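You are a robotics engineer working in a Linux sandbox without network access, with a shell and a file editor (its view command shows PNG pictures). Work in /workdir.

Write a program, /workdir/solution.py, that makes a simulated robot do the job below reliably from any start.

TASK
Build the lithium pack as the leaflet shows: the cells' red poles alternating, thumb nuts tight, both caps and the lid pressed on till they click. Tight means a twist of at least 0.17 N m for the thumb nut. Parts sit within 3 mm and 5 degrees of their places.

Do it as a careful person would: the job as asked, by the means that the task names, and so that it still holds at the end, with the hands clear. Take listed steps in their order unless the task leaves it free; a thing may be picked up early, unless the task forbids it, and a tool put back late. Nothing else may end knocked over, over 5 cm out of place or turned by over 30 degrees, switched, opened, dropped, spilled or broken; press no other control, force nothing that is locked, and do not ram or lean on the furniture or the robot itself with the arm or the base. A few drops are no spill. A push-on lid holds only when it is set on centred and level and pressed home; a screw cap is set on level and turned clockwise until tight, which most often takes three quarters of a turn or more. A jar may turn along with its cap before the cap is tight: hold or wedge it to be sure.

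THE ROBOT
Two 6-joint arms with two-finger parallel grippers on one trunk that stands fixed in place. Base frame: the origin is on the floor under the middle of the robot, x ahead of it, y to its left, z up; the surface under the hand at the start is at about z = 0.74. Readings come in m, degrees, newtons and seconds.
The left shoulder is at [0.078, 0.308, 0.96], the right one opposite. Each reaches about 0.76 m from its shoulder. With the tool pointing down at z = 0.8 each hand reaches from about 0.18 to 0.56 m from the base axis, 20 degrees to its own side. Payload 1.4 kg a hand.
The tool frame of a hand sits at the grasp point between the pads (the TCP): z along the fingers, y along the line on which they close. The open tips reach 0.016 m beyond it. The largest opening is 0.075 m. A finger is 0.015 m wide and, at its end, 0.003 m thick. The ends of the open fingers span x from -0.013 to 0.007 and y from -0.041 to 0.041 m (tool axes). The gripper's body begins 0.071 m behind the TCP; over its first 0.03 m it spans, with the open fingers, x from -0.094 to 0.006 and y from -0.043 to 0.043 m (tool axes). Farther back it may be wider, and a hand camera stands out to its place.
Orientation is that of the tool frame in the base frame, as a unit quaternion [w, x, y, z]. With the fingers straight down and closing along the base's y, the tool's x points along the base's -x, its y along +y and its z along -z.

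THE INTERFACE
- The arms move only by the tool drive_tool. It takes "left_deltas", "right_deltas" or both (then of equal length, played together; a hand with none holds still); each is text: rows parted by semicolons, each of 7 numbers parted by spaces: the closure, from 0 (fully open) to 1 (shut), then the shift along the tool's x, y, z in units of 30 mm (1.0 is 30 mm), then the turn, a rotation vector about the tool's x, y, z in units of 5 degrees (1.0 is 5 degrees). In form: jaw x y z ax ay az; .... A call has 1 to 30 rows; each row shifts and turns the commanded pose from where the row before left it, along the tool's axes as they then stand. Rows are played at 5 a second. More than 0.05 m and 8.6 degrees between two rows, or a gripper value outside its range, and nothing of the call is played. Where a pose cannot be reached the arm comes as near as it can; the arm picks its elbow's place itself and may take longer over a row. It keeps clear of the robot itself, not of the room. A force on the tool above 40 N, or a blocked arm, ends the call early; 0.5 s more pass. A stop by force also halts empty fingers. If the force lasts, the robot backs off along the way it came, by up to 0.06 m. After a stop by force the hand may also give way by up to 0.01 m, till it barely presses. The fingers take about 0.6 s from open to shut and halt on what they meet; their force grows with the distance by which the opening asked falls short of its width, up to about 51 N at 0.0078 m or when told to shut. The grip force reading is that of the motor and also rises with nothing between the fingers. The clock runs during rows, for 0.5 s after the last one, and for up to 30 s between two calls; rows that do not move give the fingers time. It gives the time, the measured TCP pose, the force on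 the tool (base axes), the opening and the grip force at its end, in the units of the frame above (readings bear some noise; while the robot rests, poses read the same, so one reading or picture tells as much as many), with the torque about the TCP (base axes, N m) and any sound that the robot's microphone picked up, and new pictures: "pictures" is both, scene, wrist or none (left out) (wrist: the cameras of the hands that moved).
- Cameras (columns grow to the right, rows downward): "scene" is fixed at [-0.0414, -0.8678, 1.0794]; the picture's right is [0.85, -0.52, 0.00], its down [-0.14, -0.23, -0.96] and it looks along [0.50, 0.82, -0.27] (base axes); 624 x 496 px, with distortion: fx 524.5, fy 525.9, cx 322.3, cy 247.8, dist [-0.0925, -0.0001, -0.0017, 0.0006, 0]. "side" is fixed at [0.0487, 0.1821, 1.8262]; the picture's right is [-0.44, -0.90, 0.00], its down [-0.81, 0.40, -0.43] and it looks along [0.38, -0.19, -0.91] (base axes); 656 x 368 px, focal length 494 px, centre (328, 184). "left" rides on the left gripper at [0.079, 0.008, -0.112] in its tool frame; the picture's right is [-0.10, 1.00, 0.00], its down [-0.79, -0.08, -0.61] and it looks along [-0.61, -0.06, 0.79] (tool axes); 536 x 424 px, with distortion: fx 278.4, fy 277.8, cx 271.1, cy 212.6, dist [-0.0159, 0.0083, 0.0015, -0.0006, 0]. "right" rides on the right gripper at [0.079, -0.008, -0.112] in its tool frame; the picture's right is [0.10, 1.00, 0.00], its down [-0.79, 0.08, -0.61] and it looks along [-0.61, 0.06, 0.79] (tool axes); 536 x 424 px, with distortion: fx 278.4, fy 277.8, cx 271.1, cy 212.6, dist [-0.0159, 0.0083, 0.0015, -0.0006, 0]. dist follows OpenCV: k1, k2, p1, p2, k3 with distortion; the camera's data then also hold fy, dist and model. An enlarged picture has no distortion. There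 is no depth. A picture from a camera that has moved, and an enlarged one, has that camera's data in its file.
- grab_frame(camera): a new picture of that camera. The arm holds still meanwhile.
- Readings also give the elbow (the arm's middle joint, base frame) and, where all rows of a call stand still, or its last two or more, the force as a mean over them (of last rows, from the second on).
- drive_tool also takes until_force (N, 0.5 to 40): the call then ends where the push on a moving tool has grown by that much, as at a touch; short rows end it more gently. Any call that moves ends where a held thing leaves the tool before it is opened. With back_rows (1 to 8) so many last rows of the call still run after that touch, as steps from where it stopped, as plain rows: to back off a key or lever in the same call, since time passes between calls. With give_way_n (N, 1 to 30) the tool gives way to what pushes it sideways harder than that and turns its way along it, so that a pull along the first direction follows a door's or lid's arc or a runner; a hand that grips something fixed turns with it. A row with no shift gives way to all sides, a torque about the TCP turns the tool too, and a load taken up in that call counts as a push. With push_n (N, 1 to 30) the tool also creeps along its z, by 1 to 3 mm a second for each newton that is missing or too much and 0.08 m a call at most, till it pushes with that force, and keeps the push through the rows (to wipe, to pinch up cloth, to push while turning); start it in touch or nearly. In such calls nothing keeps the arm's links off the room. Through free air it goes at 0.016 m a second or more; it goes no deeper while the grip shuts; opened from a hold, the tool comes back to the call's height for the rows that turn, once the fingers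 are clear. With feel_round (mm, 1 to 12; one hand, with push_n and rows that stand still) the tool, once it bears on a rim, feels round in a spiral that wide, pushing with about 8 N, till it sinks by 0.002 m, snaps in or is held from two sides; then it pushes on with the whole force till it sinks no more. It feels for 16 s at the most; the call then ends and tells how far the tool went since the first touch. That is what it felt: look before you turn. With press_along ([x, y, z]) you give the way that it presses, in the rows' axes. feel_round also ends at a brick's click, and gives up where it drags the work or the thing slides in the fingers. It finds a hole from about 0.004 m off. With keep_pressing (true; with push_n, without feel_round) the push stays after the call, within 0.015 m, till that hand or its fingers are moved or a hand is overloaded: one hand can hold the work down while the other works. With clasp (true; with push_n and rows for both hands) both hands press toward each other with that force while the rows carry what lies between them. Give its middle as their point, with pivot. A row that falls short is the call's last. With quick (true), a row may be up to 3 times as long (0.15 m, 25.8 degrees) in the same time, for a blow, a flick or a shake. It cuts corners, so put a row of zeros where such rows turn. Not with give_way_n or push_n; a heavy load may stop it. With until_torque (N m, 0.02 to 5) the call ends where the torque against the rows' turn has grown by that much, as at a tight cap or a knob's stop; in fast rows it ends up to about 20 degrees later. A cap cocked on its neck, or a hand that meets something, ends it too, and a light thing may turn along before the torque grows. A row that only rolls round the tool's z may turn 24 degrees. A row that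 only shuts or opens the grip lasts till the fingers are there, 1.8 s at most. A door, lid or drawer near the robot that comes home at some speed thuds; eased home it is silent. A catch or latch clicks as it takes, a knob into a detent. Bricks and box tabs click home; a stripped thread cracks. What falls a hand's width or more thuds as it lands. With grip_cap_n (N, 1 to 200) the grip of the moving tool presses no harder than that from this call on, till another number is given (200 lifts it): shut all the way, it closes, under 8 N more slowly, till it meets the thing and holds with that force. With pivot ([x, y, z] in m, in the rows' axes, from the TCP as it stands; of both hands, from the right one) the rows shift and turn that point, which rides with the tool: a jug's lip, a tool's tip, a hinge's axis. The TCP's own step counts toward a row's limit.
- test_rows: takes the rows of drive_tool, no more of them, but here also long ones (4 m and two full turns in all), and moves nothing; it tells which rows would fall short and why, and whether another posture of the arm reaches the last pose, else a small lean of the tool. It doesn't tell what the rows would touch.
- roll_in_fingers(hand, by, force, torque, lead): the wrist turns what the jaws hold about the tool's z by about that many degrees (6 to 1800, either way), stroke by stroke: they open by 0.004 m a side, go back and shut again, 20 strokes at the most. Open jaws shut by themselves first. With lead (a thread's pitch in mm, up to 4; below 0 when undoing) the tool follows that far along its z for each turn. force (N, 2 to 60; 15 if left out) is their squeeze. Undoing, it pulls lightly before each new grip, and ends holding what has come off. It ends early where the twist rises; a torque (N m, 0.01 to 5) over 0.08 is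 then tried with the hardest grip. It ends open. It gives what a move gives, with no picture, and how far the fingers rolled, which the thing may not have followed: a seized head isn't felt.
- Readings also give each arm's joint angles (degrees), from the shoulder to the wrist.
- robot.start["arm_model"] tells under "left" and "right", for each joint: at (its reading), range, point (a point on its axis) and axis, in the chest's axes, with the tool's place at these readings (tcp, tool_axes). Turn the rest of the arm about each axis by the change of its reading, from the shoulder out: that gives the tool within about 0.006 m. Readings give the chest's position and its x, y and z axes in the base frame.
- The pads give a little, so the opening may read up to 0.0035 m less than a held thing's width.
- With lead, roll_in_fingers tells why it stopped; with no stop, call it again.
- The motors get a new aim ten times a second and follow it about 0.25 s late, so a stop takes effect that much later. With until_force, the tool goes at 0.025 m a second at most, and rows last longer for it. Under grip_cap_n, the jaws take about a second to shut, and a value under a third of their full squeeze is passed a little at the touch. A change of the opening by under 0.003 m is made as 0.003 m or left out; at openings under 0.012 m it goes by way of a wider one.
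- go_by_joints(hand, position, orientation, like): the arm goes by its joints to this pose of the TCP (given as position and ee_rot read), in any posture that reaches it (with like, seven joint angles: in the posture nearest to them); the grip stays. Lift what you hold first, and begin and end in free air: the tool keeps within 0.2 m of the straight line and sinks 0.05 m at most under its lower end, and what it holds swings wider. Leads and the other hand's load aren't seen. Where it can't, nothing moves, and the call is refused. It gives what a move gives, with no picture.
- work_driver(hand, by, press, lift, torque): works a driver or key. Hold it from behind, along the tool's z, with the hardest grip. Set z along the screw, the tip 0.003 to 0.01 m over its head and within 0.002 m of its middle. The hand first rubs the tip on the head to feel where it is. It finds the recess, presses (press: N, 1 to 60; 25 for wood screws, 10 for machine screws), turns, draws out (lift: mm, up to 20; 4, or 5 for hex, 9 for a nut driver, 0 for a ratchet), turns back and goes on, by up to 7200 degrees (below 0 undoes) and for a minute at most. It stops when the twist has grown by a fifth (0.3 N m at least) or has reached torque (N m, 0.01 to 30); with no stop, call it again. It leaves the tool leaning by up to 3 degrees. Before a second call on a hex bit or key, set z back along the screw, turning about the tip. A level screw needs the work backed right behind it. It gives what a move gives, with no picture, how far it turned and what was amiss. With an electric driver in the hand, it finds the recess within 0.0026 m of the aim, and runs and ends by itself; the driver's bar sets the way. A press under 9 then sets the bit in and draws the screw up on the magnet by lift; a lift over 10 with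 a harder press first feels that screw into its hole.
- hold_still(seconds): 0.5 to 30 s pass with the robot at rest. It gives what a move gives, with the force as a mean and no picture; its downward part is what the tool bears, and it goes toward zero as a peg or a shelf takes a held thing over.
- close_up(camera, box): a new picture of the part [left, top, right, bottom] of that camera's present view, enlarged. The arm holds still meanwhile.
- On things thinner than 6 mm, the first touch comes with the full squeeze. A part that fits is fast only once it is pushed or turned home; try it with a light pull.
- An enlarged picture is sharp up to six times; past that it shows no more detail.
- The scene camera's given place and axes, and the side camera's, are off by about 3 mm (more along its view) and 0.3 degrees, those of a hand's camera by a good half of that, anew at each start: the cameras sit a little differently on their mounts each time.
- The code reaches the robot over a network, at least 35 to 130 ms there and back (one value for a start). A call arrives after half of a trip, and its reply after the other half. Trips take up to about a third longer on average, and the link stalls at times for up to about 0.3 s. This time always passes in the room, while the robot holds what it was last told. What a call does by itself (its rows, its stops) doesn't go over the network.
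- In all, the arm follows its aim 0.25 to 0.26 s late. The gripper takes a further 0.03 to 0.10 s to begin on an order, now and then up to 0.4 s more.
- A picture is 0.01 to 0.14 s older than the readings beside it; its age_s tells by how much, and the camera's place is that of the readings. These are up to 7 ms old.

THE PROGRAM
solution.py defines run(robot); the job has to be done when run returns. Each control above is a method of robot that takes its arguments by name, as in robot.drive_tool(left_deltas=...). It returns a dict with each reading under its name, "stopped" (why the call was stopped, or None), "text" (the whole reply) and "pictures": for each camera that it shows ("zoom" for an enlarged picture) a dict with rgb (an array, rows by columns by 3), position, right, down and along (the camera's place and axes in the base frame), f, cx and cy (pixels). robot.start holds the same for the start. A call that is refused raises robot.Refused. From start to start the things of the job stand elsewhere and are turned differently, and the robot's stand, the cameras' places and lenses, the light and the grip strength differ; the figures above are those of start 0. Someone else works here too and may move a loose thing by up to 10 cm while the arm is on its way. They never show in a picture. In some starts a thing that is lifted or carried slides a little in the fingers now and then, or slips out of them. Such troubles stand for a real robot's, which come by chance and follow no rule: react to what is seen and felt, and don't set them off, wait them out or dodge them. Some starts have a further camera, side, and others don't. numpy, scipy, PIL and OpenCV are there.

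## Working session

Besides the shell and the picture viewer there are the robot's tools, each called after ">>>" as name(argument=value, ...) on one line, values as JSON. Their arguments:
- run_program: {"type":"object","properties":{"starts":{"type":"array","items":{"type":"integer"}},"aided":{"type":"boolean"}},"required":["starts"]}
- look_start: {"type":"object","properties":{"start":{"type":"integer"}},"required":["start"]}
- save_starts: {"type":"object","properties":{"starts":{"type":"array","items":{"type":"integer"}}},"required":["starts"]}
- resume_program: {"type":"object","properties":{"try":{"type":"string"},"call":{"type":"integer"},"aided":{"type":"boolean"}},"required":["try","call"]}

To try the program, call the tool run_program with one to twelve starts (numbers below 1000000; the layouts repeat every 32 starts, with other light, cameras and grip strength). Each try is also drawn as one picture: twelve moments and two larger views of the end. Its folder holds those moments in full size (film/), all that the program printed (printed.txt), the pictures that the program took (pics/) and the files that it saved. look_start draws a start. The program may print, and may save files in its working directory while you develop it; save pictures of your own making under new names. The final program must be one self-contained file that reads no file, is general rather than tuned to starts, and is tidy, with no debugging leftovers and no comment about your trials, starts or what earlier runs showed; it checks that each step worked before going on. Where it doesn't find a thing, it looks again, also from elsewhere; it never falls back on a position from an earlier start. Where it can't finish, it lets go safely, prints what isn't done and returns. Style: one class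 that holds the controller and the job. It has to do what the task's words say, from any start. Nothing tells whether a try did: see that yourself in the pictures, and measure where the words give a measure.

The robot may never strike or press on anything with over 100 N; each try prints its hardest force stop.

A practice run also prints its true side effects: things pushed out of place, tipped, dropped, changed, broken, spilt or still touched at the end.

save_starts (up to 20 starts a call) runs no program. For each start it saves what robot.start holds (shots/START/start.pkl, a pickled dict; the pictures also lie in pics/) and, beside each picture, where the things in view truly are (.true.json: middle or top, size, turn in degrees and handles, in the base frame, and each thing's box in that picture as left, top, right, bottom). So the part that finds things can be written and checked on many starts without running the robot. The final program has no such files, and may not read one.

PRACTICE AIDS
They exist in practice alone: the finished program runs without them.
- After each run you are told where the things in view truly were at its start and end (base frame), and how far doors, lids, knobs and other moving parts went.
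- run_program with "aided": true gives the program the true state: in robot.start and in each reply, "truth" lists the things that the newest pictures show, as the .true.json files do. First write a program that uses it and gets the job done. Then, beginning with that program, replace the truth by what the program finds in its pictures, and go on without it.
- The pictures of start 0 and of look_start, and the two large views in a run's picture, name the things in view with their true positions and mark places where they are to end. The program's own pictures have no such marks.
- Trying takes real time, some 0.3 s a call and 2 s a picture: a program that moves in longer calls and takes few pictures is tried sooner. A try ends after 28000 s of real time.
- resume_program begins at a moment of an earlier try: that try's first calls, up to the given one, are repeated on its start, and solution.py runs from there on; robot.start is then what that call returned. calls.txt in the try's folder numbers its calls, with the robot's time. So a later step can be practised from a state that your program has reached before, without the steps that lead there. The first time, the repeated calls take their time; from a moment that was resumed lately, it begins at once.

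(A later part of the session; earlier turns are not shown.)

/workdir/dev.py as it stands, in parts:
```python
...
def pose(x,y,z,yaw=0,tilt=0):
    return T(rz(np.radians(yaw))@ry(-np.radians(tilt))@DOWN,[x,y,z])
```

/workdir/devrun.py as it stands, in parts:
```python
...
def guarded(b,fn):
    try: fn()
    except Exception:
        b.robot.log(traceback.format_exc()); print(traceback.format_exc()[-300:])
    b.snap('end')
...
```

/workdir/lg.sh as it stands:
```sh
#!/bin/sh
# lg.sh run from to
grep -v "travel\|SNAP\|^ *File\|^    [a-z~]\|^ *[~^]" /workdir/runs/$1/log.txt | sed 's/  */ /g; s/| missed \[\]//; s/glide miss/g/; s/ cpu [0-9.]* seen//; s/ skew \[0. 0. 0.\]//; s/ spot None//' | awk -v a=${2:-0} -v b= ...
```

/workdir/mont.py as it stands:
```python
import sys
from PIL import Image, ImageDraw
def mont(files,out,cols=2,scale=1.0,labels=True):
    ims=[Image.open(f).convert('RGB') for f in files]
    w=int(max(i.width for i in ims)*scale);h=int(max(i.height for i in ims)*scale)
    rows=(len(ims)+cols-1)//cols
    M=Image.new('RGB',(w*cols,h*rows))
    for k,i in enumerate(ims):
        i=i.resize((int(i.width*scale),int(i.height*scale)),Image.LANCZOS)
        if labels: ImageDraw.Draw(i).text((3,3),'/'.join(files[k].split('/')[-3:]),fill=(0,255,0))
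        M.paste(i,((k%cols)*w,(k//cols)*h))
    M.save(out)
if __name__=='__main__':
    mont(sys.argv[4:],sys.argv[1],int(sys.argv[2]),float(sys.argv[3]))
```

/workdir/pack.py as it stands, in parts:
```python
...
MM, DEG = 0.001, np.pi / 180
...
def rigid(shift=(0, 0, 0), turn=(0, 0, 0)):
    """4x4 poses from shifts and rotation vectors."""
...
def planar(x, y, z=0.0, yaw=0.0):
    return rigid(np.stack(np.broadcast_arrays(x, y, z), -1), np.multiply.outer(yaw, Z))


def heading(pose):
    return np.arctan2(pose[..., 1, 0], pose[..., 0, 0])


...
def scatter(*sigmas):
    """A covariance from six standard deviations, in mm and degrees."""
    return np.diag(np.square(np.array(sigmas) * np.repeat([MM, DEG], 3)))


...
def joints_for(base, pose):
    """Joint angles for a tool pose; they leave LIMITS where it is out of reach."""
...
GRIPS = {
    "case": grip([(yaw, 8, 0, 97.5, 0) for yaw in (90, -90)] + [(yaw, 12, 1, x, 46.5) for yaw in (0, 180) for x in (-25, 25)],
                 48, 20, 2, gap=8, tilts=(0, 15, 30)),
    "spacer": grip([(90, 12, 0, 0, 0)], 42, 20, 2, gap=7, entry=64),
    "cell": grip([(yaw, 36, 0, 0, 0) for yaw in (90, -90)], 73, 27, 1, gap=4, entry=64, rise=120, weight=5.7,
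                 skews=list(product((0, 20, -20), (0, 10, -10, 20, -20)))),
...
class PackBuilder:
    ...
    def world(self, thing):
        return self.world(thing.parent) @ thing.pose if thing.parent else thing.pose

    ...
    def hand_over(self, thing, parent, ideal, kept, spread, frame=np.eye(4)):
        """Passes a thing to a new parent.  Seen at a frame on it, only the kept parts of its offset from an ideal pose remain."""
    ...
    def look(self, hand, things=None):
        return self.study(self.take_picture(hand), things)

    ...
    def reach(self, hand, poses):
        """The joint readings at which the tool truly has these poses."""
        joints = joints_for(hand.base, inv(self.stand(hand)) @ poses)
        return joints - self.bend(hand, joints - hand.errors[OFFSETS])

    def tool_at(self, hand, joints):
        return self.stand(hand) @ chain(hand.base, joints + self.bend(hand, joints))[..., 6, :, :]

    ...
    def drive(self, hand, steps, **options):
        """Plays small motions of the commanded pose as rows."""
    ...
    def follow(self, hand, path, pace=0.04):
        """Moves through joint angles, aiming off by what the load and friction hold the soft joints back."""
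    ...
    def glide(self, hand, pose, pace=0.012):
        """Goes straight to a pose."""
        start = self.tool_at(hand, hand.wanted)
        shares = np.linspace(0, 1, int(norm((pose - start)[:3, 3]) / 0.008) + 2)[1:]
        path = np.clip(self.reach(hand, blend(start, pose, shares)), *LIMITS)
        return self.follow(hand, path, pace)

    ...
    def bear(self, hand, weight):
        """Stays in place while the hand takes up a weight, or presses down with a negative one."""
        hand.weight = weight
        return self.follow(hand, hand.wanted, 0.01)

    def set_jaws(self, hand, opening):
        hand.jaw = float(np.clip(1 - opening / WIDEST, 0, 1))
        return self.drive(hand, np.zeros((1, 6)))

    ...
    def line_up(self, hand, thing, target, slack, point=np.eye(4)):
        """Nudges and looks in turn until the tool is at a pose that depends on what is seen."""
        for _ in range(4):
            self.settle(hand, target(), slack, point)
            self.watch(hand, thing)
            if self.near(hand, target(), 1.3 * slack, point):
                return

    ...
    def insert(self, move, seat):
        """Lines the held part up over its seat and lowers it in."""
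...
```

```bash
cd /workdir && ls runs/016_start4 runs/016_start4/ov | head -80; ./lg.sh 016_start4 259 400 150 | tail -70
```

```text
runs/016_start4:
calls.txt
film
film.png
log.txt
looks
ov
pics
printed.txt
solution.py
state_259.pkl
state_271.pkl
state_290.pkl
state_294.pkl
state_309.pkl
state_315.pkl
state_319.pkl
state_330.pkl
state_391.pkl
state_402.pkl
state_421.pkl
state_433.pkl

runs/016_start4/ov:
0263.jpg
0266.jpg
0268.jpg
0271.jpg
0273.jpg
0277.jpg
0280.jpg
0282.jpg
0288.jpg
0294.jpg
0298.jpg
0301.jpg
0303.jpg
0306.jpg
0309.jpg
0311.jpg
0313.jpg
0319.jpg
0322.jpg
0325.jpg
0327.jpg
0330.jpg
0332.jpg
0334.jpg
0336.jpg
0342.jpg
0346.jpg
0352.jpg
0356.jpg
0358.jpg
0363.jpg
0365.jpg
0368.jpg
0370.jpg
0376.jpg
0380.jpg
0382.jpg
0385.jpg
0391.jpg
0394.jpg
0397.jpg
0399.jpg
0402.jpg
0404.jpg
0409.jpg
0411.jpg
0417.jpg
0419.jpg
0423.jpg
0425.jpg
0427.jpg
0429.jpg
0433.jpg
 341 376.3 g [2. 1.1 0.9] [-0.1 0.1 -0.3] F [ 1.5 -1.6 -0.1] z 124.4
 342 376.3 look left nut17 nut16 nut14 bar12 bar10 lid6 cell4 cell2 case0 | missed ['spacer 8'] in hand [-0.2 -0. -0.7 -0.2 0.7 0. ]
 343 377.4 g [ 0.6 -0.1 0.7] [-0.1 -0. -0.4] F [-0.6 0.9 -1.3] z 124.3
 344 378.2 g [0.1 0.7 1. ] [0.1 0.1 0. ] F [-0.5 2. -0.8] z 124.6
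 345 378.9 g [0.2 0.6 0.9] [0.1 0.1 0.1] F [-0.2 1.2 -0.9] z 124.5
 346 378.9 look left nut17 nut16 nut14 bar12 bar10 lid6 cell4 cell2 case0 | missed ['spacer 8'] in hand [-0.2 -0. -0.7 -0.2 0.8 0. ]
 347 380.0 g [0.7 0.1 0.7] [-0.2 0.1 0.1] F [0. 0.4 0.3] z 124.3
 348 380.8 g [ 0.8 -0. 0.7] [-0.2 0.1 0.1] F [ 0.1 0.3 -0.5] z 124.3
 349 381.6 g [-1.1 -0.4 -1.1] [ 0.2 -0.2 0.1] F [ 0.9 -0.1 -0.3] z 122.5
 350 382.3 g [-1. -0.5 -1.1] [ 0.2 -0.2 0.1] F [ 0.4 0.1 -0.6] z 122.5
 351 383.1 g [-0.3 0.9 -0.4] [-0. 0.2 -0. ] F [ 1.4 -1.8 0.1] z 123.2
 352 383.1 look left nut17 nut16 nut14 bar12 bar10 lid6 cell4 cell2 case0 | missed ['spacer 8'] in hand [-0.3 -0. -0.7 -0.3 1. 0. ]
 353 384.1 g [-0.7 -0.5 1.4] [ 0.2 -0. 0.2] F [-1.9 2.3 -1.3] z 125.0
 354 384.9 g [ 0.2 -1.7 0.3] [-0.2 -0.3 0. ] F [ 1.1 -2. -0.5] z 123.9
 355 385.7 g [-0.2 0.5 -0.1] [-0.1 0.2 -0. ] F [-4. 5.6 -2. ] z 123.5
 356 385.7 look left nut17 nut16 nut14 bar12 bar10 lid6 cell4 cell2 case0 | missed ['spacer 8'] in hand [-0.3 -0. -0.6 -0.3 1.1 0. ]
 357 387.3 g [ 0.1 -0.3 7.2] [-0.3 -0.1 -0.1] F [-0.8 -0.2 3.9] z 114.8
 358 387.3 look left nut17 nut16 nut14 bar12 bar10 lid6 cell4 cell2 case0 | missed ['spacer 8'] in hand [-0.4 -0. -0.6 -0.3 1.3 0. ]
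 358 387.3 line_up left nut 14 0.0006 
 359 388.6 g [-1.3 0.3 -7.9] [ 0.3 0.2 -0.1] F [-2.1 1.1 -3.2] z 115.7
 360 389.4 g [ 0.6 -0.7 0.2] [ 0.2 0.2 -0.2] F [-0.1 -0.5 -0.2] z 123.8
 361 390.2 g [ 0.8 -0.8 0.3] [0. 0. 0.1] F [ 3.3 -2.9 -0.1] z 123.9
 362 390.9 g [ 0.5 -0.2 0.2] [0. 0. 0.2] F [ 2.6 -2.4 -0.1] z 123.8
 363 390.9 look left nut17 nut16 nut14 bar12 bar10 lid6 cell4 cell2 case0 | missed ['spacer 8'] in hand [-0.4 -0.1 -0.6 -0.3 1.4 0. ]
 364 392.6 g [ 0.3 -0.1 7.4] [-0.3 -0.1 0. ] F [-0.1 -1.4 3.8] z 115.0
 365 392.6 look left nut17 nut16 nut14 bar12 bar10 lid6 cell4 cell2 case0 | missed ['spacer 8'] in hand [-0.5 -0.1 -0.6 -0.4 1.6 0. ]
 365 392.6 line_up left nut 14 0.0006 
 366 393.9 g [-1.2 0.2 -7.8] [ 0. -0.1 0.1] F [-2. 1.1 -2.7] z 115.8
 367 394.6 g [-0.6 -0. -1.3] [0.2 0. 0.1] F [ 1.5 -2.3 -0.3] z 122.3
 368 394.6 look left nut17 nut16 nut14 bar12 bar10 lid6 cell4 cell2 case0 | missed ['spacer 8'] in hand [-0.5 -0.1 -0.5 -0.4 1.6 0. ]
 369 396.3 g [-0.3 -0.7 7.5] [-0.3 -0.2 0.2] F [-2.8 2.7 2.5] z 115.1
 370 396.3 look left nut17 nut16 nut14 bar12 bar10 lid6 cell4 cell2 case0 | missed ['spacer 8'] in hand [-0.6 -0.1 -0.5 -0.4 1.8 0. ]
 370 396.3 line_up left nut 14 0.0006 
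 371 397.6 g [-0.1 -0.9 -5.5] [-0. 0. 0.1] F [-2.8 3.5 -1.4] z 118.1
 372 398.4 g [-0. 0.6 -3.1] [ 0.3 -0.1 -0.3] F [-3.6 4.1 -2.5] z 120.5
 373 399.1 g [-0. 1.4 -1.6] [ 0.4 0.1 -0.2] F [-0.9 0.8 -2.2] z 122.0
 374 399.9 g [ 1.9 1.3 -0.1] [-0. 0.3 -0.3] F [ 0.3 0.2 -1.7] z 123.5
 375 400.7 g [1. 0.7 0.1] [0.1 0.4 0. ] F [ 4. -2.1 -1.4] z 123.7
 376 400.7 look left nut17 nut16 nut14 bar12 bar10 lid6 cell4 cell2 case0 | missed ['spacer 8'] in hand [-0.6 -0.1 -0.5 -0.5 1.8 0. ]
 377 401.7 g [ 1.1 -0.4 1.5] [-0.3 -0.1 0. ] F [-2. 2.6 -1.2] z 125.1
 378 402.5 g [ 1.1 -0.5 1.1] [-0.4 -0.1 0. ] F [ 0.7 -0.9 -1.6] z 124.7
 379 403.3 g [0.3 0.4 1. ] [-0.1 0. -0. ] F [ 2.1 -2.4 -0.7] z 124.7
 380 403.3 look left nut17 nut16 nut14 bar12 bar10 lid6 cell4 cell2 case0 | missed ['spacer 8'] in hand [-0.6 -0.1 -0.5 -0.5 1.9 0. ]
 381 405.1 g [-0.1 -0.5 7.3] [-0.1 -0. -0. ] F [ 0.6 -0.3 3.7] z 114.9
 382 405.1 look left nut17 nut16 nut14 bar12 bar10 lid6 cell4 cell2 case0 | missed ['spacer 8'] in hand [-0.6 -0.1 -0.4 -0.5 2. 0. ]
 382 405.1 TROUBLE the nut does not go in
 382 405.1 recover
 383 406.4 set_down [left nut 14 tilt 0 cost 6.2 spot [0.22, -0.011]]
 385 409.6 look left nut16 nut15 nut14 nut13 | missed ['spacer 8'] in hand [-0.6 -0.1 -0.4 -0.5 2. 0. ]
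 386 411.0 g [ 0. -1.4 1.1] [0.3 0.1 0.1] F [ 0.8 0.6 -0.2] z 7.1
 387 411.9 g [-0.6 0. 2.2] [0.3 0.2 0.1] F [0.1 1.8 1.8] z 0.2
 387 411.9 let_go left 
 387 411.9 bear left 0
 389 413.7 jaws 31.5 -> 31.3 0.0
 390 414.9 g [-0.9 1.7 -2.8] [0.1 0.4 0.1] F [ 1.2 -1.6 -1.1] z 48.0
 391 414.9 look left nut16 nut15 nut14 nut13 | missed ['spacer 8'] 
 391 414.9 search 1 
 391 414.9 fill nut at (-75, 25)
 391 414.9 take [left nut 14 tilt 0 cost 0.0]
 392 416.0 jaws 31.5 -> 31.3 0.1
 394 416.8 look left nut16 nut15 nut14 nut13 | missed ['spacer 8'] 
 394 416.8 line_up left nut 14 0.0015
 395 417.8 g [ 2.6 -0.2 2.1] [ 0.1 0. -0.1] F [0.5 0.5 0.3] z 48.1
 396 418.6 g [ 0.4 -0.2 -0.2] [ 0.1 0. -0.1] F [0.7 0.6 0.5] z 45.8
 397 418.6 look left nut16 nut15 nut14 nut13 | missed ['spacer 8'] 
 398 419.7 g [-0.1 -0.3 -0.2] [ 0. 0. -0.1] F [-0.4 0.5 0.9] z 30.8
 398 419.7 line_up left nut 14 0.0012
 399 419.7 look left nut16 nut14 nut13 | missed ['spacer 8'] 
 400 420.9 jaws 0.0 -> 20.2 52.5
 400 420.9 lift left
```

```bash
cd /workdir && python3 mont.py tmp/m.png 2 0.8 runs/016_start4/ov/0419.jpg runs/016_start4/ov/0423.jpg runs/016_start4/ov/0425.jpg runs/016_start4/ov/0433.jpg && echo ok
```

```text
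ok
```

View /workdir/tmp/m.png

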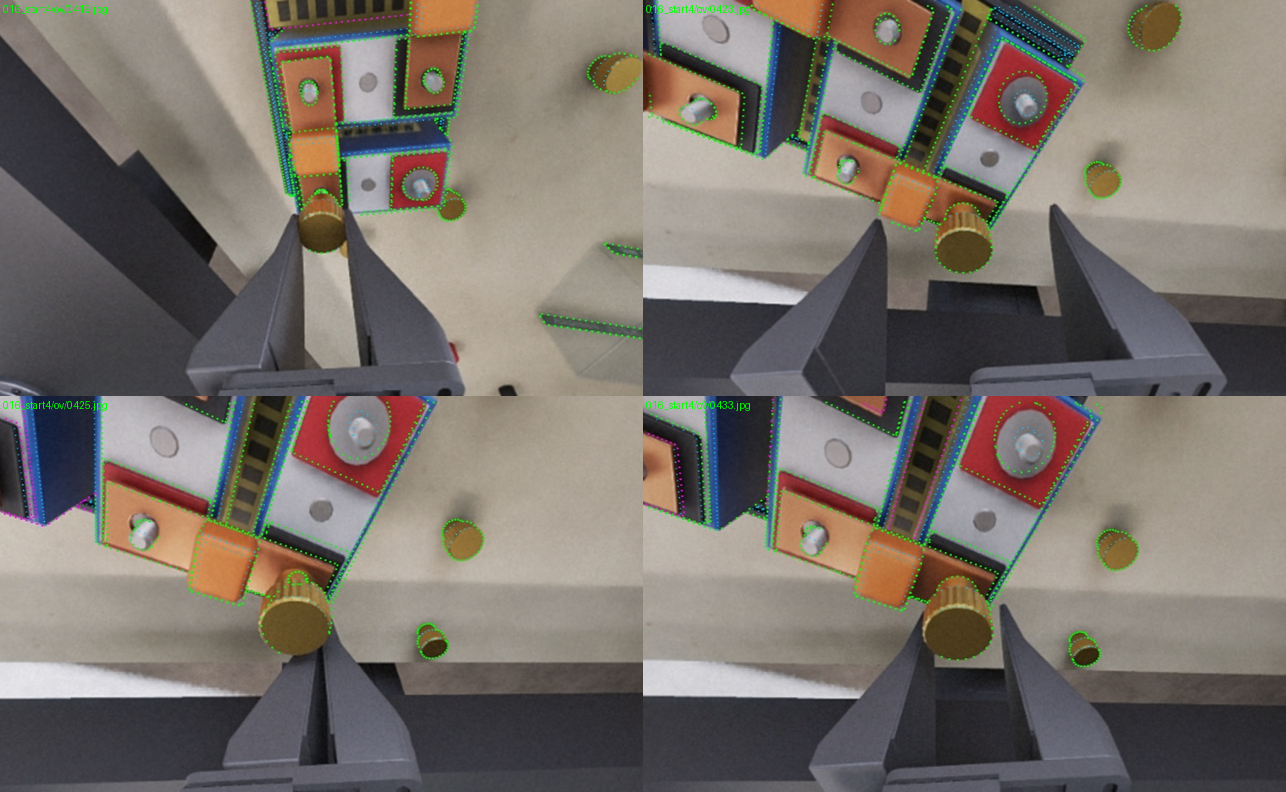

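```bash
cd /workdir
cat > solution.py <<'E'
import sys; sys.path.insert(0,'/workdir')
import devrun, numpy as np
from pack import *
def run(robot):
    b=devrun.start(robot,'/workdir/runs/016_start4/state_421.pkl')
    hand,seat=b.pending; L=b.robot.log
    def tell(r):
        t=[x for x in r.get('truth',[]) if 'nut' in str(x.get('name',''))]
        L('   J6 %.0f'%(hand.joints[5]/DEG),'xyz',(inv(b.case.pose)@hand.pose)[:3,3]/MM,'F',r['left_force'],'M',r['left_moment'],'op',r['left_opening'],r['left_gripper_force'])
    def truth():
        r=b.robot.grab_frame(camera='left')
        L([x for x in r['truth'] if 'nut' in str(x) and '0.86' in str(x)])
    def turn(angle,centre,**k):
        n=int(abs(angle)/4)+2
        start=b.tool_at(hand,hand.wanted)
        poses=centre@rigid(turn=np.outer(np.linspace(0,-angle*DEG,n)[1:],Z))@inv(centre)@start
        tell(b.follow(hand,b.reach(hand,poses)))
    def job():
        nut=hand.held
        L(b.robot.start.keys())
        truth()
        c=rigid(b.world(nut)[:3,3])
        hand.wanted=hand.joints.copy() if 0 else hand.wanted
        turn(20,c); turn(20,c); truth()
        b.set_jaws(hand,0.0315)
        level=inv(b.case.pose)@b.world(nut); level=planar(*level[:3,3],heading(level))
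        rel=inv(b.world(nut))@hand.pose
        b.hand_over(nut,b.case,level,np.array([1,1,1,0,0,1]),scatter(.6,.6,.6,.3,.3,1)); hand.held=None
        for k in range(7):
            b.look(hand)
            c=rigid(b.world(nut)[:3,3])
            def target(yaw): return planar(*b.world(nut)[:3,3],yaw)@GRIPS['nut'].poses[0]
            yaw=heading(hand.pose@inv(GRIPS['nut'].poses[0]))
            b.glide(hand,target(yaw))
            turn(-180,c)
            yaw+=np.pi
            b.line_up(hand,nut,lambda:target(yaw),1.2*MM)
            L('nut',nut.pose[:3,3]/MM)
            tell(b.drive(hand,np.zeros((1,6)),grip_cap_n=25))
            tell(b.set_jaws(hand,0))
            tell(b.bear(hand,-3))
            c=rigid(b.world(nut)[:3,3])
            for _ in range(4): turn(45,c)
            truth()
            b.bear(hand,0)
            b.set_jaws(hand,0.0315)
    devrun.guarded(b,job)
E
```

```text
(no output)
```

>>> resume_program(try="016_start4", call=421, aided=true)

```text
start 4: the program ran to its end; ended at 586 s after 107 calls; force stops 0; side effects: none; picture: runs/017_start4/film.png
truly, at the start (base frame, m): cell case middle [0.34, 0.124, 0.774], turned 70.0 degrees; lithium cell middle [0.457, 0.495, 0.798], turned -79.0 degrees; lithium cell middle [0.308, 0.318, 0.798], turned 81.0 degrees; lithium cell middle [0.206, 0.313, 0.798], turned 17.0 degrees; lithium cell middle [0.233, 0.504, 0.798], turned -110.0 degrees; air spacer middle [0.508, 0.409, 0.779], turned -91.0 degrees; air spacer middle [0.507, 0.354, 0.779], turned -91.0 degrees; air spacer middle [0.506, 0.299, 0.779], turned -91.0 degrees; bus bar middle [0.342, -0.136, 0.747], turned 106.0 degrees; bus bar middle [0.274, -0.342, 0.747], turned 121.0 degrees; bus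 bar middle [0.206, -0.175, 0.747], turned 94.0 degrees; thumb nut middle [0.236, -0.11, 0.752], turned 97.0 degrees; thumb nut middle [0.291, -0.202, 0.752], turned 111.0 degrees; thumb nut middle [0.362, -0.039, 0.752], turned -112.0 degrees; thumb nut middle [0.269, -0.043, 0.752], turned -66.0 degrees; thumb nut middle [0.183, -0.047, 0.752], turned -47.0 degrees
truly, at the end (base frame, m): cell case middle [0.34, 0.125, 0.774], turned 70.0 degrees; lithium cell middle [0.331, 0.1, 0.803], turned -110.0 degrees; lithium cell middle [0.315, 0.055, 0.803], turned 70.0 degrees; lithium cell middle [0.349, 0.148, 0.803], turned 70.0 degrees; lithium cell middle [0.366, 0.195, 0.803], turned -110.0 degrees; air spacer middle [0.323, 0.077, 0.776], turned -110.0 degrees; air spacer middle [0.34, 0.124, 0.776], turned -110.0 degrees; air spacer middle [0.357, 0.172, 0.776], turned -110.0 degrees; bus bar middle [0.3, 0.086, 0.857], turned -110.0 degrees; bus bar middle [0.364, 0.115, 0.857], turned -111.0 degrees; bus bar middle [0.334, 0.179, 0.857], turned 71.0 degrees; thumb nut middle [0.291, 0.063, 0.864], turned -29.0 degrees; thumb nut middle [0.291, -0.202, 0.752], turned 111.0 degrees; thumb nut middle [0.362, -0.039, 0.752], turned -112.0 degrees; thumb nut middle [0.269, -0.043, 0.752], turned -66.0 degrees; thumb nut middle [0.482, 0.015, 0.752], turned 172.0 degrees
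```

```bash
cd /workdir && sed -n '/fasten/,$p' runs/017_start4/log.txt | grep -v "glide miss\|look left\|line_up\|SNAP\|bear" | sed 's/  */ /g' | cut -c1-260 | head -90; head -c 1500 runs/017_start4/log.txt
```

```text
 421  437.3  dict_keys(['stopped', 'text', 'time', 'left_position', 'left_ee_rot', 'left_force', 'left_moment', 'left_opening', 'left_gripper_force', 'left_joint angles', 'left_elbow', 'right_position', 'right_ee_rot', 'right_force', 'right_moment', 'right_opening', 'right_gripper_force', 'right_joint angles', 'right_elbow', "left joints allow a turn about the tool's z of", 'chest position', 'chest axes', 'truth', 'pictures', 'arm_model'])
 422  437.3  [{'name': 'thumb nut', 'centre': [0.291, 0.063, 0.867], 'size': [0.022, 0.022, 0.024], 'yaw': -6.0, 'tilt': 0, 'foot_top_z': [0.855, 0.879]}]
 423  438.8     J6 -79 xyz [-74.8  25.6 144.5] F [1.7, -1.8, 3.6] M [0.0, -0.01, 0.08] op 0.0201 52.5
 424  440.1     J6 -98 xyz [-75.1  25.7 144.5] F [1.6, -1.8, 3.4] M [0.06, 0.17, 0.01] op 0.0201 52.3
 425  440.1  [{'name': 'thumb nut', 'centre': [0.291, 0.063, 0.867], 'size': [0.022, 0.022, 0.024], 'yaw': -45.0, 'tilt': 0, 'foot_top_z': [0.855, 0.879]}]
 426  441.2  jaws 31.5 -> 30.9 0.0
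 427  441.2  look left cpu 0.3 seen redcap19 nut18 nut16 nut15 nut14 bar12 bar11 bar10 spacer8 spacer7 cell4 cell3 cell2 case0 | missed [] 
 428  442.4  glide miss [1.  0.3 0.2] [-0.3 -0.2 -0.2] F [ 0.4  0.5 -0.7] z 145.7
 429  448.6     J6 68 xyz [-79.7  27.8 145.8] F [3.9, -3.0, -0.7] M [0.03, -0.04, -0.05] op 0.0309 0.0
 429  448.6  line_up left nut 14  0.0012
 430  449.3    glide miss [-0.7  0.2  0.9] [-0.   0.1 -0. ] F [-1.2  1.7 -0.7] z 146.4
 431  449.3    look left cpu 0.2 seen nut17 nut16 nut
```

```bash
cd /workdir && grep -v "glide miss\|look left\|line_up\|SNAP\|bear\|dict_keys\|jaws" runs/017_start4/log.txt | sed 's/  */ /g; s/.name.: .thumb nut., //; s/.size.: [^]]*],//' | cut -c1-160 | head -90
```

```text
 422 437.3 [{'centre': [0.291, 0.063, 0.867],  'yaw': -6.0, 'tilt': 0, 'foot_top_z': [0.855, 0.879]}]
 423 438.8 J6 -79 xyz [-74.8 25.6 144.5] F [1.7, -1.8, 3.6] M [0.0, -0.01, 0.08] op 0.0201 52.5
 424 440.1 J6 -98 xyz [-75.1 25.7 144.5] F [1.6, -1.8, 3.4] M [0.06, 0.17, 0.01] op 0.0201 52.3
 425 440.1 [{'centre': [0.291, 0.063, 0.867],  'yaw': -45.0, 'tilt': 0, 'foot_top_z': [0.855, 0.879]}]
 429 448.6 J6 68 xyz [-79.7 27.8 145.8] F [3.9, -3.0, -0.7] M [0.03, -0.04, -0.05] op 0.0309 0.0
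 431 449.3 nut [-75.3 25.5 113.8]
 432 450.5 J6 68 xyz [-75.4 26.2 145.2] F [-1.4, 0.8, -1.0] M [-0.01, -0.01, 0.01] op 0.0309 0.1
 433 451.6 J6 68 xyz [-75.1 25.9 145.5] F [-6.1, 3.5, -0.2] M [-0.01, -0.03, 0.05] op 0.0202 20.8
 434 452.4 J6 68 xyz [-75.4 25.9 145.8] F [3.5, -3.0, 2.1] M [-0.12, 0.01, -0.05] op 0.0202 21.1
 435 454.4 J6 27 xyz [-74.5 25.7 146.1] F [-1.4, 0.7, 2.7] M [0.13, -0.04, 0.03] op 0.0202 21.3
 436 456.4 J6 -13 xyz [-74.6 25.7 146.1] F [1.6, -1.1, 2.6] M [-0.02, -0.01, 0.09] op 0.0202 20.8
 437 458.3 J6 -53 xyz [-75.1 25.5 146.2] F [2.0, -1.7, 4.1] M [-0.08, -0.01, 0.06] op 0.0202 21.4
 438 460.4 J6 -97 xyz [-75.2 25.3 146.1] F [4.2, -4.3, 3.5] M [0.09, 0.14, 0.02] op 0.0202 20.8
 439 460.4 [{'centre': [0.291, 0.063, 0.867],  'yaw': 136.0, 'tilt': 0, 'foot_top_z': [0.855, 0.879]}]
 444 469.7 J6 68 xyz [-76. 26.1 145.3] F [-4.1, 1.6, -1.1] M [0.0, -0.04, -0.05] op 0.0313 0.0
 445 469.7 nut [-75.3 25.5 113.6]
 446 470.8 J6 68 xyz [-76.5 26.2 144.9] F [0.1, -0.7, -0.6] M [0.0, 0.0, -0.04] op 0.0313 0.1
 447 472.2 J6 68 xyz [-76.5 26.2 145.1] F [0.5, -1.3, 0.8] M [0.06, 0.01, 0.02] op 0.0206 22.0
 448 472.9 J6 68 xyz [-76.4 26.4 145.2] F [0.4, -1.8, 2.6] M [0.07, 0.01, 0.02] op 0.0206 22.4
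 449 474.9 J6 27 xyz [-74.6 26.7 145.3] F [-2.3, 2.0, 0.6] M [0.08, -0.03, 0.06] op 0.0206 21.6
 450 476.9 J6 -13 xyz [-74.2 26.3 145.3] F [3.7, -2.0, 2.4] M [-0.15, 0.09, 0.09] op 0.0206 22.7
 451 478.9 J6 -54 xyz [-72.8 25.3 145.1] F [-1.5, 0.2, 2.0] M [0.01, -0.06, 0.03] op 0.0206 21.6
 452 480.9 J6 -97 xyz [-74. 24.5 145.1] F [3.1, -3.6, 2.9] M [0.07, 0.1, 0.11] op 0.0206 23.0
 453 480.9 [{'centre': [0.291, 0.063, 0.866],  'yaw': -43.0, 'tilt': 0, 'foot_top_z': [0.854, 0.878]}]
 458 489.9 J6 68 xyz [-76.4 26.3 144.6] F [1.0, -1.6, -0.1] M [-0.02, 0.01, 0.0] op 0.0316 0.0
 460 490.7 nut [-75.3 25.5 113.4]
 461 491.9 J6 69 xyz [-75.9 25.9 144.1] F [1.7, -1.1, 0.2] M [0.03, 0.01, -0.02] op 0.0316 0.0
 462 493.2 J6 69 xyz [-75.9 26.3 144.4] F [-4.2, 3.2, 0.4] M [-0.02, 0.01, -0.03] op 0.0206 25.6
 463 493.9 J6 69 xyz [-75.8 26.2 144.6] F [0.8, -2.5, 2.3] M [0.11, -0.05, 0.03] op 0.0206 25.5
 464 495.9 J6 28 xyz [-74.8 26.3 144.6] F [-2.2, 1.2, 0.9] M [-0.04, -0.05, 0.04] op 0.0206 25.6
 465 497.9 J6 -12 xyz [-74.6 25.9 144.5] F [0.7, -1.4, 3.3] M [-0.05, -0.07, 0.07] op 0.0204 25.7
 466 499.8 J6 -53 xyz [-74.9 25.6 144.4] F [3.3, -6.1, 2.6] M [0.13, 0.06, 0.05] op 0.0204 25.1
 467 501.8 J6 -97 xyz [-74.6 25. 144.4] F [1.0, 0.3, 0.9] M [-0.12, -0.18, 0.05] op 0.0204 24.8
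 468 501.8 [{'centre': [0.291, 0.063, 0.866],  'yaw': 139.0, 'tilt': 0, 'foot_top_z': [0.854, 0.878]}]
 473 511.0 J6 69 xyz [-76.4 25.5 144.1] F [4.9, -2.8, -0.1] M [-0.02, -0.02, -0.02] op 0.0315 0.1
 474 511.0 nut [-75.3 25.5 113.1]
 475 512.2 J6 69 xyz [-75.4 24.7 143.5] F [0.1, -0.9, -0.1] M [0.01, 0.01, -0.04] op 0.0315 0.1
 476 513.5 J6 69 xyz [-75.2 25.3 144.5] F [3.5, -3.1, 0.0] M [0.16, 0.1, 0.02] op 0.0202 24.3
 477 514.4 J6 69 xyz [-74.9 25.5 144.5] F [-2.1, 0.2, 1.6] M [0.06, -0.02, 0.0] op 0.0202 24.5
 478 516.4 J6 28 xyz [-74.8 25.6 144.6] F [-1.0, 1.3, 2.5] M [0.15, -0.01, 0.07] op 0.0202 24.8
 479 518.3 J6 -12 xyz [-74.7 25.8 144.5] F [-1.8, 1.3, 2.8] M [0.02, -0.2, 0.08] op 0.0202 24.8
 480 520.3 J6 -52 xyz [-75.2 25.5 144.6] F [1.0, -1.1, 3.3] M [-0.11, -0.03, 0.06] op 0.0202 24.5
 481 522.3 J6 -96 xyz [-74.5 25.1 144.5] F [1.0, -2.3, 3.5] M [-0.03, 0.06, 0.04] op 0.0202 25.1
 482 522.3 [{'centre': [0.291, 0.063, 0.865],  'yaw': -41.0, 'tilt': 0, 'foot_top_z': [0.853, 0.877]}]
 487 531.5 J6 70 xyz [-77. 25.5 144.5] F [1.2, -1.7, 0.3] M [0.04, 0.0, -0.05] op 0.0313 0.1
 489 532.2 nut [-75.3 25.5 112.9]
 490 533.4 J6 70 xyz [-75. 26.3 144.2] F [-0.6, -0.8, -0.4] M [0.04, -0.01, 0.01] op 0.0313 0.1
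 491 534.5 J6 70 xyz [-75.6 25.7 144.2] F [1.0, -0.5, 2.3] M [0.03, 0.02, 0.01] op 0.0202 26.0
 492 535.3 J6 70 xyz [-75.4 25.8 144.7] F [2.4, -2.3, 3.1] M [0.05, 0.06, 0.02] op 0.0202 26.0
 493 537.3 J6 29 xyz [-74.4 25.8 144.5] F [-1.8, 1.5, 1.5] M [0.13, -0.1, 0.04] op 0.0202 25.5
 494 539.2 J6 -11 xyz [-75. 26.2 144.3] F [-5.0, 5.2, 2.0] M [-0.16, 0.01, 0.1] op 0.0202 25.5
 495 541.2 J6 -52 xyz [-74.9 25.7 144.4] F [2.2, -1.7, 6.2] M [-0.02, 0.08, 0.08] op 0.0202 25.7
 496 543.2 J6 -95 xyz [-74.7 25.2 144. ] F [-0.1, -0.1, 2.7] M [-0.09, -0.05, 0.0] op 0.0202 25.7
 497 543.2 [{'centre': [0.291, 0.063, 0.865],  'yaw': 139.0, 'tilt': 0, 'foot_top_z': [0.853, 0.877]}]
 502 552.3 J6 70 xyz [-76.5 26.8 143.6] F [2.5, -1.8, 0.6] M [-0.07, 0.02, -0.06] op 0.0313 0.1
 504 553.0 nut [-75.3 25.5 112.7]
 505 554.2 J6 70 xyz [-75.4 25.8 143.3] F [-1.5, 0.9, 0.2] M [0.01, -0.02, -0.02] op 0.0313 0.0
 506 555.6 J6 70 xyz [-75.4 25.8 143.3] F [-0.4, -0.4, 0.5] M [0.0, -0.04, 0.0] op 0.0202 20.7
 507 556.4 J6 70 xyz [-75.3 25.9 143.5] F [2.5, -2.1, 2.7] M [0.08, -0.06, 0.06] op 0.0202 20.8
 508 558.4 J6 29 xyz [-74.5 25.3 143.4] F [-0.8, 0.7, 1.3] M [0.12, 0.06, 0.1] op 0.0202 20.6
 509 560.4 J6 -10 xyz [-74.5 25.7 143.6] F [-1.1, 0.5, 1.6] M [-0.01, -0.13, 0.1] op 0.0202 20.8
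 510 562.4 J6 -51 xyz [-74.5 25.1 143.8] F [-0.1, 0.1, 3.1] M [-0.03, -0.07, 0.05] op 0.0202 21.0
 511 564.3 J6 -93 xyz [-74.7 25.2 143.3] F [0.1, -0.2, 1.2] M [-0.05, -0.1, 0.22] op 0.0207 23.4
 512 564.3 [{'centre': [0.291, 0.063, 0.864],  'yaw': -25.0, 'tilt': 0, 'foot_top_z': [0.852, 0.876]}]
 517 573.5 J6 71 xyz [-76.1 25.8 142.4] F [-3.7, 1.9, -1.3] M [0.02, -0.05, -0.06] op 0.0318 0.1
 518 573.5 nut [-75.2 25.4 112.5]
 519 574.7 J6 71 xyz [-76.1 25.8 142.2] F [1.2, -0.7, -0.3] M [0.0, 0.02, -0.05] op 0.0318 0.1
 520 575.9 J6 71 xyz [-75.9 26.3 142.2] F [-4.3, 2.5, -0.1] M [0.06, -0.02, 0.02] op 0.0207 25.2
 521 576.7 J6 71 xyz [-76.1 26.2 142.5] F [0.4, -0.6, 2.3] M [0.04, -0.02, -0.05] op 0.0207 25.6
 522 578.6 J6 31 xyz [-74.4 25.4 142.3] F [-1.6, 1.5, 1.6] M [0.15, -0.02, 0.09] op 0.0204 23.6
 523 580.6 J6 -9 xyz [-74.8 25.2 141.7] F [-1.1, 0.7, 0.5] M [0.09, -0.15, 0.18] op 0.0207 25.2
 524 582.5 J6 -50 xyz [-74.4 25.6 141. ] F [1.2, -1.5, 2.7] M [0.06, -0.08, 0.14] op 0.0206 23.5
 525 584.5 J6 -93 xyz [-74.5 25. 140.6] F [1.7, -2.2, 2.1] M [-0.14, -0.09, 0.21] op 0.0207 24.6
 526 584.5 [{'centre': [0.291, 0.063, 0.864],  'yaw': -29.0, 'tilt': 0, 'foot_top_z': [0.852, 0.876]}]
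```

```bash
cd /workdir
ls runs/017_start4/*.pkl; cat > solution.py <<'E'
import sys; sys.path.insert(0,'/workdir')
import devrun, numpy as np
from pack import *
def run(robot):
    b=devrun.start(robot,'/workdir/runs/017_start4/state_528.pkl')
    hand=b.hands[0]; nut=b.things[14]; L=b.robot.log
    def tell(r):
        L('   J6 %.0f'%(hand.joints[5]/DEG),'lag %.2f'%((hand.joints-joints_for(hand.base,hand.aim))[5]/DEG),'xyz',(inv(b.case.pose)@hand.pose)[:3,3]/MM,'F',r['left_force'],'M',r['left_moment'],'op',r['left_opening'],r['left_gripper_force'])
    def truth():
        r=b.robot.grab_frame(camera='left')
        L([(x['centre'],x['yaw']) for x in r['truth'] if ('nut' in str(x) and '0.86' in str(x)) or 'case' in x['name']])
    def turn(angle,centre,**k):
        n=int(abs(angle)/4)+2
        start=b.tool_at(hand,hand.wanted)
        poses=centre@rigid(turn=np.outer(np.linspace(0,-angle*DEG,n)[1:],Z))@inv(centre)@start
        tell(b.follow(hand,b.reach(hand,poses)))
    def job():
        for cap in (32,42,200):
            b.look(hand)
            c=rigid(b.world(nut)[:3,3])
            def target(yaw): return planar(*b.world(nut)[:3,3],yaw)@GRIPS['nut'].poses[0]
            yaw=heading(hand.pose@inv(GRIPS['nut'].poses[0]))
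            b.glide(hand,target(yaw))
            turn(-180,c)
            yaw+=np.pi
            b.line_up(hand,nut,lambda:target(yaw),1.2*MM)
            tell(b.drive(hand,np.zeros((1,6)),grip_cap_n=cap))
            tell(b.set_jaws(hand,0))
            c=rigid(b.world(nut)[:3,3])
            for _ in range(4):
                turn(45,c)
                tell(b.drive(hand,np.zeros((2,6))))
            L(b.robot.last['text'])
            truth()
            b.set_jaws(hand,0.0315)
            truth()
    devrun.guarded(b,job)
E
```

```text
runs/017_start4/state_528.pkl
```

>>> resume_program(try="017_start4", call=528, aided=true)

```text
start 4: the program ran to its end; ended at 659 s after 58 calls; force stops 0; side effects: none; picture: runs/018_start4/film.png
truly, at the start (base frame, m): cell case middle [0.34, 0.124, 0.774], turned 70.0 degrees; lithium cell middle [0.457, 0.495, 0.798], turned -79.0 degrees; lithium cell middle [0.308, 0.318, 0.798], turned 81.0 degrees; lithium cell middle [0.206, 0.313, 0.798], turned 17.0 degrees; lithium cell middle [0.233, 0.504, 0.798], turned -110.0 degrees; air spacer middle [0.508, 0.409, 0.779], turned -91.0 degrees; air spacer middle [0.507, 0.354, 0.779], turned -91.0 degrees; air spacer middle [0.506, 0.299, 0.779], turned -91.0 degrees; bus bar middle [0.342, -0.136, 0.747], turned 106.0 degrees; bus bar middle [0.274, -0.342, 0.747], turned 121.0 degrees; bus bar middle [0.206, -0.175, 0.747], turned 94.0 degrees; thumb nut middle [0.236, -0.11, 0.752], turned 97.0 degrees; thumb nut middle [0.291, -0.202, 0.752], turned 111.0 degrees; thumb nut middle [0.362, -0.039, 0.752], turned -112.0 degrees; thumb nut middle [0.269, -0.043, 0.752], turned -66.0 degrees; thumb nut middle [0.183, -0.047, 0.752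], turned -47.0 degrees
truly, at the end (base frame, m): cell case middle [0.34, 0.125, 0.774], turned 70.0 degrees; lithium cell middle [0.331, 0.1, 0.803], turned -110.0 degrees; lithium cell middle [0.314, 0.055, 0.803], turned 70.0 degrees; lithium cell middle [0.349, 0.148, 0.803], turned 70.0 degrees; lithium cell middle [0.366, 0.195, 0.803], turned -110.0 degrees; air spacer middle [0.323, 0.077, 0.776], turned -110.0 degrees; air spacer middle [0.34, 0.125, 0.776], turned -111.0 degrees; air spacer middle [0.358, 0.172, 0.776], turned -110.0 degrees; bus bar middle [0.3, 0.086, 0.857], turned -110.0 degrees; bus bar middle [0.364, 0.115, 0.857], turned -111.0 degrees; bus bar middle [0.334, 0.179, 0.857], turned 71.0 degrees; thumb nut middle [0.29, 0.063, 0.864], turned -44.0 degrees; thumb nut middle [0.291, -0.202, 0.752], turned 111.0 degrees; thumb nut middle [0.362, -0.039, 0.752], turned -112.0 degrees; thumb nut middle [0.269, -0.043, 0.752], turned -66.0 degrees; thumb nut middle [0.183, -0.047, 0.752], turned -47.0 degrees
```

```bash
cd /workdir && grep  "J6\|\[(\|!\|crack" runs/018_start4/log.txt | sed 's/  */ /g' | cut -c1-160 | head -90
```

```text
 531 593.7 J6 72 lag 0.07 xyz [-76.7 26.7 143.3] F [1.4, -0.8, -0.1] M [0.0, 0.01, -0.04] op 0.0316 0.1
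 534 595.6 J6 72 lag 0.15 xyz [-75.2 25.8 143. ] F [0.6, -1.9, 0.7] M [0.0, 0.03, 0.0] op 0.0316 0.0
 535 596.8 J6 72 lag 0.07 xyz [-75.1 25.6 142.9] F [0.2, -0.6, -0.1] M [0.09, -0.02, 0.02] op 0.0206 31.0
 536 598.7 J6 31 lag 0.91 xyz [-73.8 22.4 143.2] F [-4.8, 3.6, -0.8] M [0.14, -0.01, 0.12] op 0.0204 29.5
 537 599.7 J6 31 lag 0.82 xyz [-74.3 22.3 143.4] F [-1.1, 0.5, 0.0] M [0.11, -0.02, 0.1] op 0.0204 30.2
 538 601.6 J6 -7 lag 2.09 xyz [-75.5 23.1 144. ] F [-0.9, -2.6, -3.0] M [0.13, -0.19, 0.27] op 0.0204 29.7
 539 602.6 J6 -7 lag 2.04 xyz [-76. 23.5 143.7] F [-0.5, -1.6, -0.5] M [0.05, -0.13, 0.21] op 0.0204 29.7
 540 604.6 J6 -49 lag 0.92 xyz [-74.6 25.5 143.5] F [-3.1, 3.4, -2.2] M [-0.04, -0.01, 0.18] op 0.0206 30.6
 541 605.5 J6 -49 lag 0.91 xyz [-74.6 25.6 143.5] F [-0.1, -0.1, -0.2] M [-0.01, -0.06, 0.13] op 0.0206 30.3
 542 607.5 J6 -91 lag 1.67 xyz [-74.7 25.3 143.5] F [0.2, -1.1, 0.0] M [0.03, 0.0, 0.37] op 0.0204 29.2
 543 608.5 J6 -91 lag 1.50 xyz [-75. 25.3 143.5] F [0.4, -1.2, 1.1] M [-0.04, -0.04, 0.26] op 0.0204 29.5
 544 608.5 [([0.34, 0.125, 0.774], 70.0), ([0.291, 0.063, 0.864], -32.0)]
 546 609.5 [([0.34, 0.125, 0.774], 70.0), ([0.291, 0.063, 0.864], -32.0)]
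 549 617.0 J6 73 lag -0.07 xyz [-75.7 25.7 141.3] F [6.7, -3.5, 0.4] M [0.06, 0.06, -0.06] op 0.0315 0.1
 556 621.6 J6 73 lag -0.05 xyz [-75. 25.6 144.7] F [-0.6, 1.1, 0.1] M [-0.04, 0.0, 0.01] op 0.0315 0.1
 557 622.6 J6 73 lag 0.10 xyz [-75.1 25.5 144.5] F [4.9, -3.2, 0.5] M [0.07, 0.1, -0.02] op 0.0202 41.3
 558 624.7 J6 33 lag 1.75 xyz [-75.4 25.6 144.9] F [-4.0, 4.3, -0.4] M [-0.13, 0.03, 0.29] op 0.0206 42.2
 559 625.6 J6 33 lag 1.53 xyz [-75.3 25.6 144.9] F [-1.4, 0.9, 0.9] M [-0.02, 0.06, 0.2] op 0.0206 41.9
 560 627.6 J6 -7 lag 1.59 xyz [-74.8 25.6 144.8] F [-4.4, 3.9, -0.7] M [0.07, -0.08, 0.3] op 0.0201 39.7
 561 628.5 J6 -7 lag 1.52 xyz [-74.9 25.6 144.9] F [-1.0, 1.5, 0.6] M [0.01, -0.05, 0.21] op 0.0201 39.4
 562 630.5 J6 -47 lag 1.75 xyz [-74.9 25.6 144.9] F [0.2, -1.4, 0.9] M [-0.06, -0.14, 0.23] op 0.0206 42.2
 563 631.5 J6 -47 lag 1.75 xyz [-74.9 25.6 144.8] F [0.3, -0.4, 1.2] M [-0.06, -0.13, 0.22] op 0.0206 42.1
 564 633.4 J6 -91 lag 1.65 xyz [-75. 25.4 144.8] F [0.9, -0.4, 0.3] M [-0.08, -0.05, 0.17] op 0.0201 40.0
 565 634.4 J6 -91 lag 1.65 xyz [-75. 25.4 144.8] F [1.0, -0.5, 0.5] M [-0.06, 0.02, 0.17] op 0.0201 40.1
 566 634.4 [([0.34, 0.125, 0.774], 70.0), ([0.29, 0.063, 0.864], -37.0)]
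 568 635.4 [([0.34, 0.125, 0.774], 70.0), ([0.29, 0.063, 0.864], -37.0)]
 571 643.2 J6 74 lag -0.20 xyz [-79. 26.2 143.5] F [-4.0, 2.2, -1.3] M [-0.02, -0.05, -0.06] op 0.0311 0.0
 574 645.1 J6 74 lag 0.06 xyz [-75.2 25.4 143.3] F [-0.4, -1.6, -0.8] M [0.0, 0.0, 0.03] op 0.0311 0.1
 575 646.1 J6 74 lag -0.23 xyz [-74.8 25.6 143.3] F [1.4, -1.9, -0.4] M [0.16, 0.07, -0.03] op 0.0201 51.7
 576 648.0 J6 35 lag 2.84 xyz [-74.3 23.1 144. ] F [2.0, -1.8, 0.2] M [0.02, -0.06, 0.37] op 0.0202 51.9
 577 649.0 J6 35 lag 2.78 xyz [-74.3 23.2 143.9] F [-0.2, 0.7, -0.8] M [0.18, 0.01, 0.36] op 0.0202 52.4
 578 650.9 J6 -7 lag 1.28 xyz [-75.1 24.5 143.9] F [-2.7, 1.0, 0.4] M [0.15, -0.1, 0.14] op 0.0201 51.8
 579 651.9 J6 -7 lag 1.27 xyz [-75.2 24.5 143.9] F [-1.6, 0.9, 0.4] M [0.06, -0.1, 0.11] op 0.0201 51.6
 580 653.9 J6 -45 lag 2.99 xyz [-75.2 25.7 143.9] F [-0.9, 0.2, 0.8] M [0.04, -0.06, 0.41] op 0.0201 51.5
 581 654.8 J6 -46 lag 2.66 xyz [-75.4 25.8 144. ] F [-0.7, -0.6, 0.2] M [-0.05, -0.28, 0.36] op 0.0202 51.6
 582 656.8 J6 -90 lag 1.37 xyz [-74.9 25.7 143.8] F [-0.1, 1.3, 0.2] M [0.03, 0.07, 0.21] op 0.0202 51.9
 583 657.8 J6 -90 lag 1.20 xyz [-75. 25.6 144. ] F [1.5, -0.7, 0.3] M [-0.07, 0.07, 0.11] op 0.0202 52.1
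 584 657.8 [([0.34, 0.125, 0.774], 70.0), ([0.29, 0.063, 0.864], -44.0)]
 586 658.6 [([0.34, 0.125, 0.774], 70.0), ([0.29, 0.063, 0.864], -44.0)]
```

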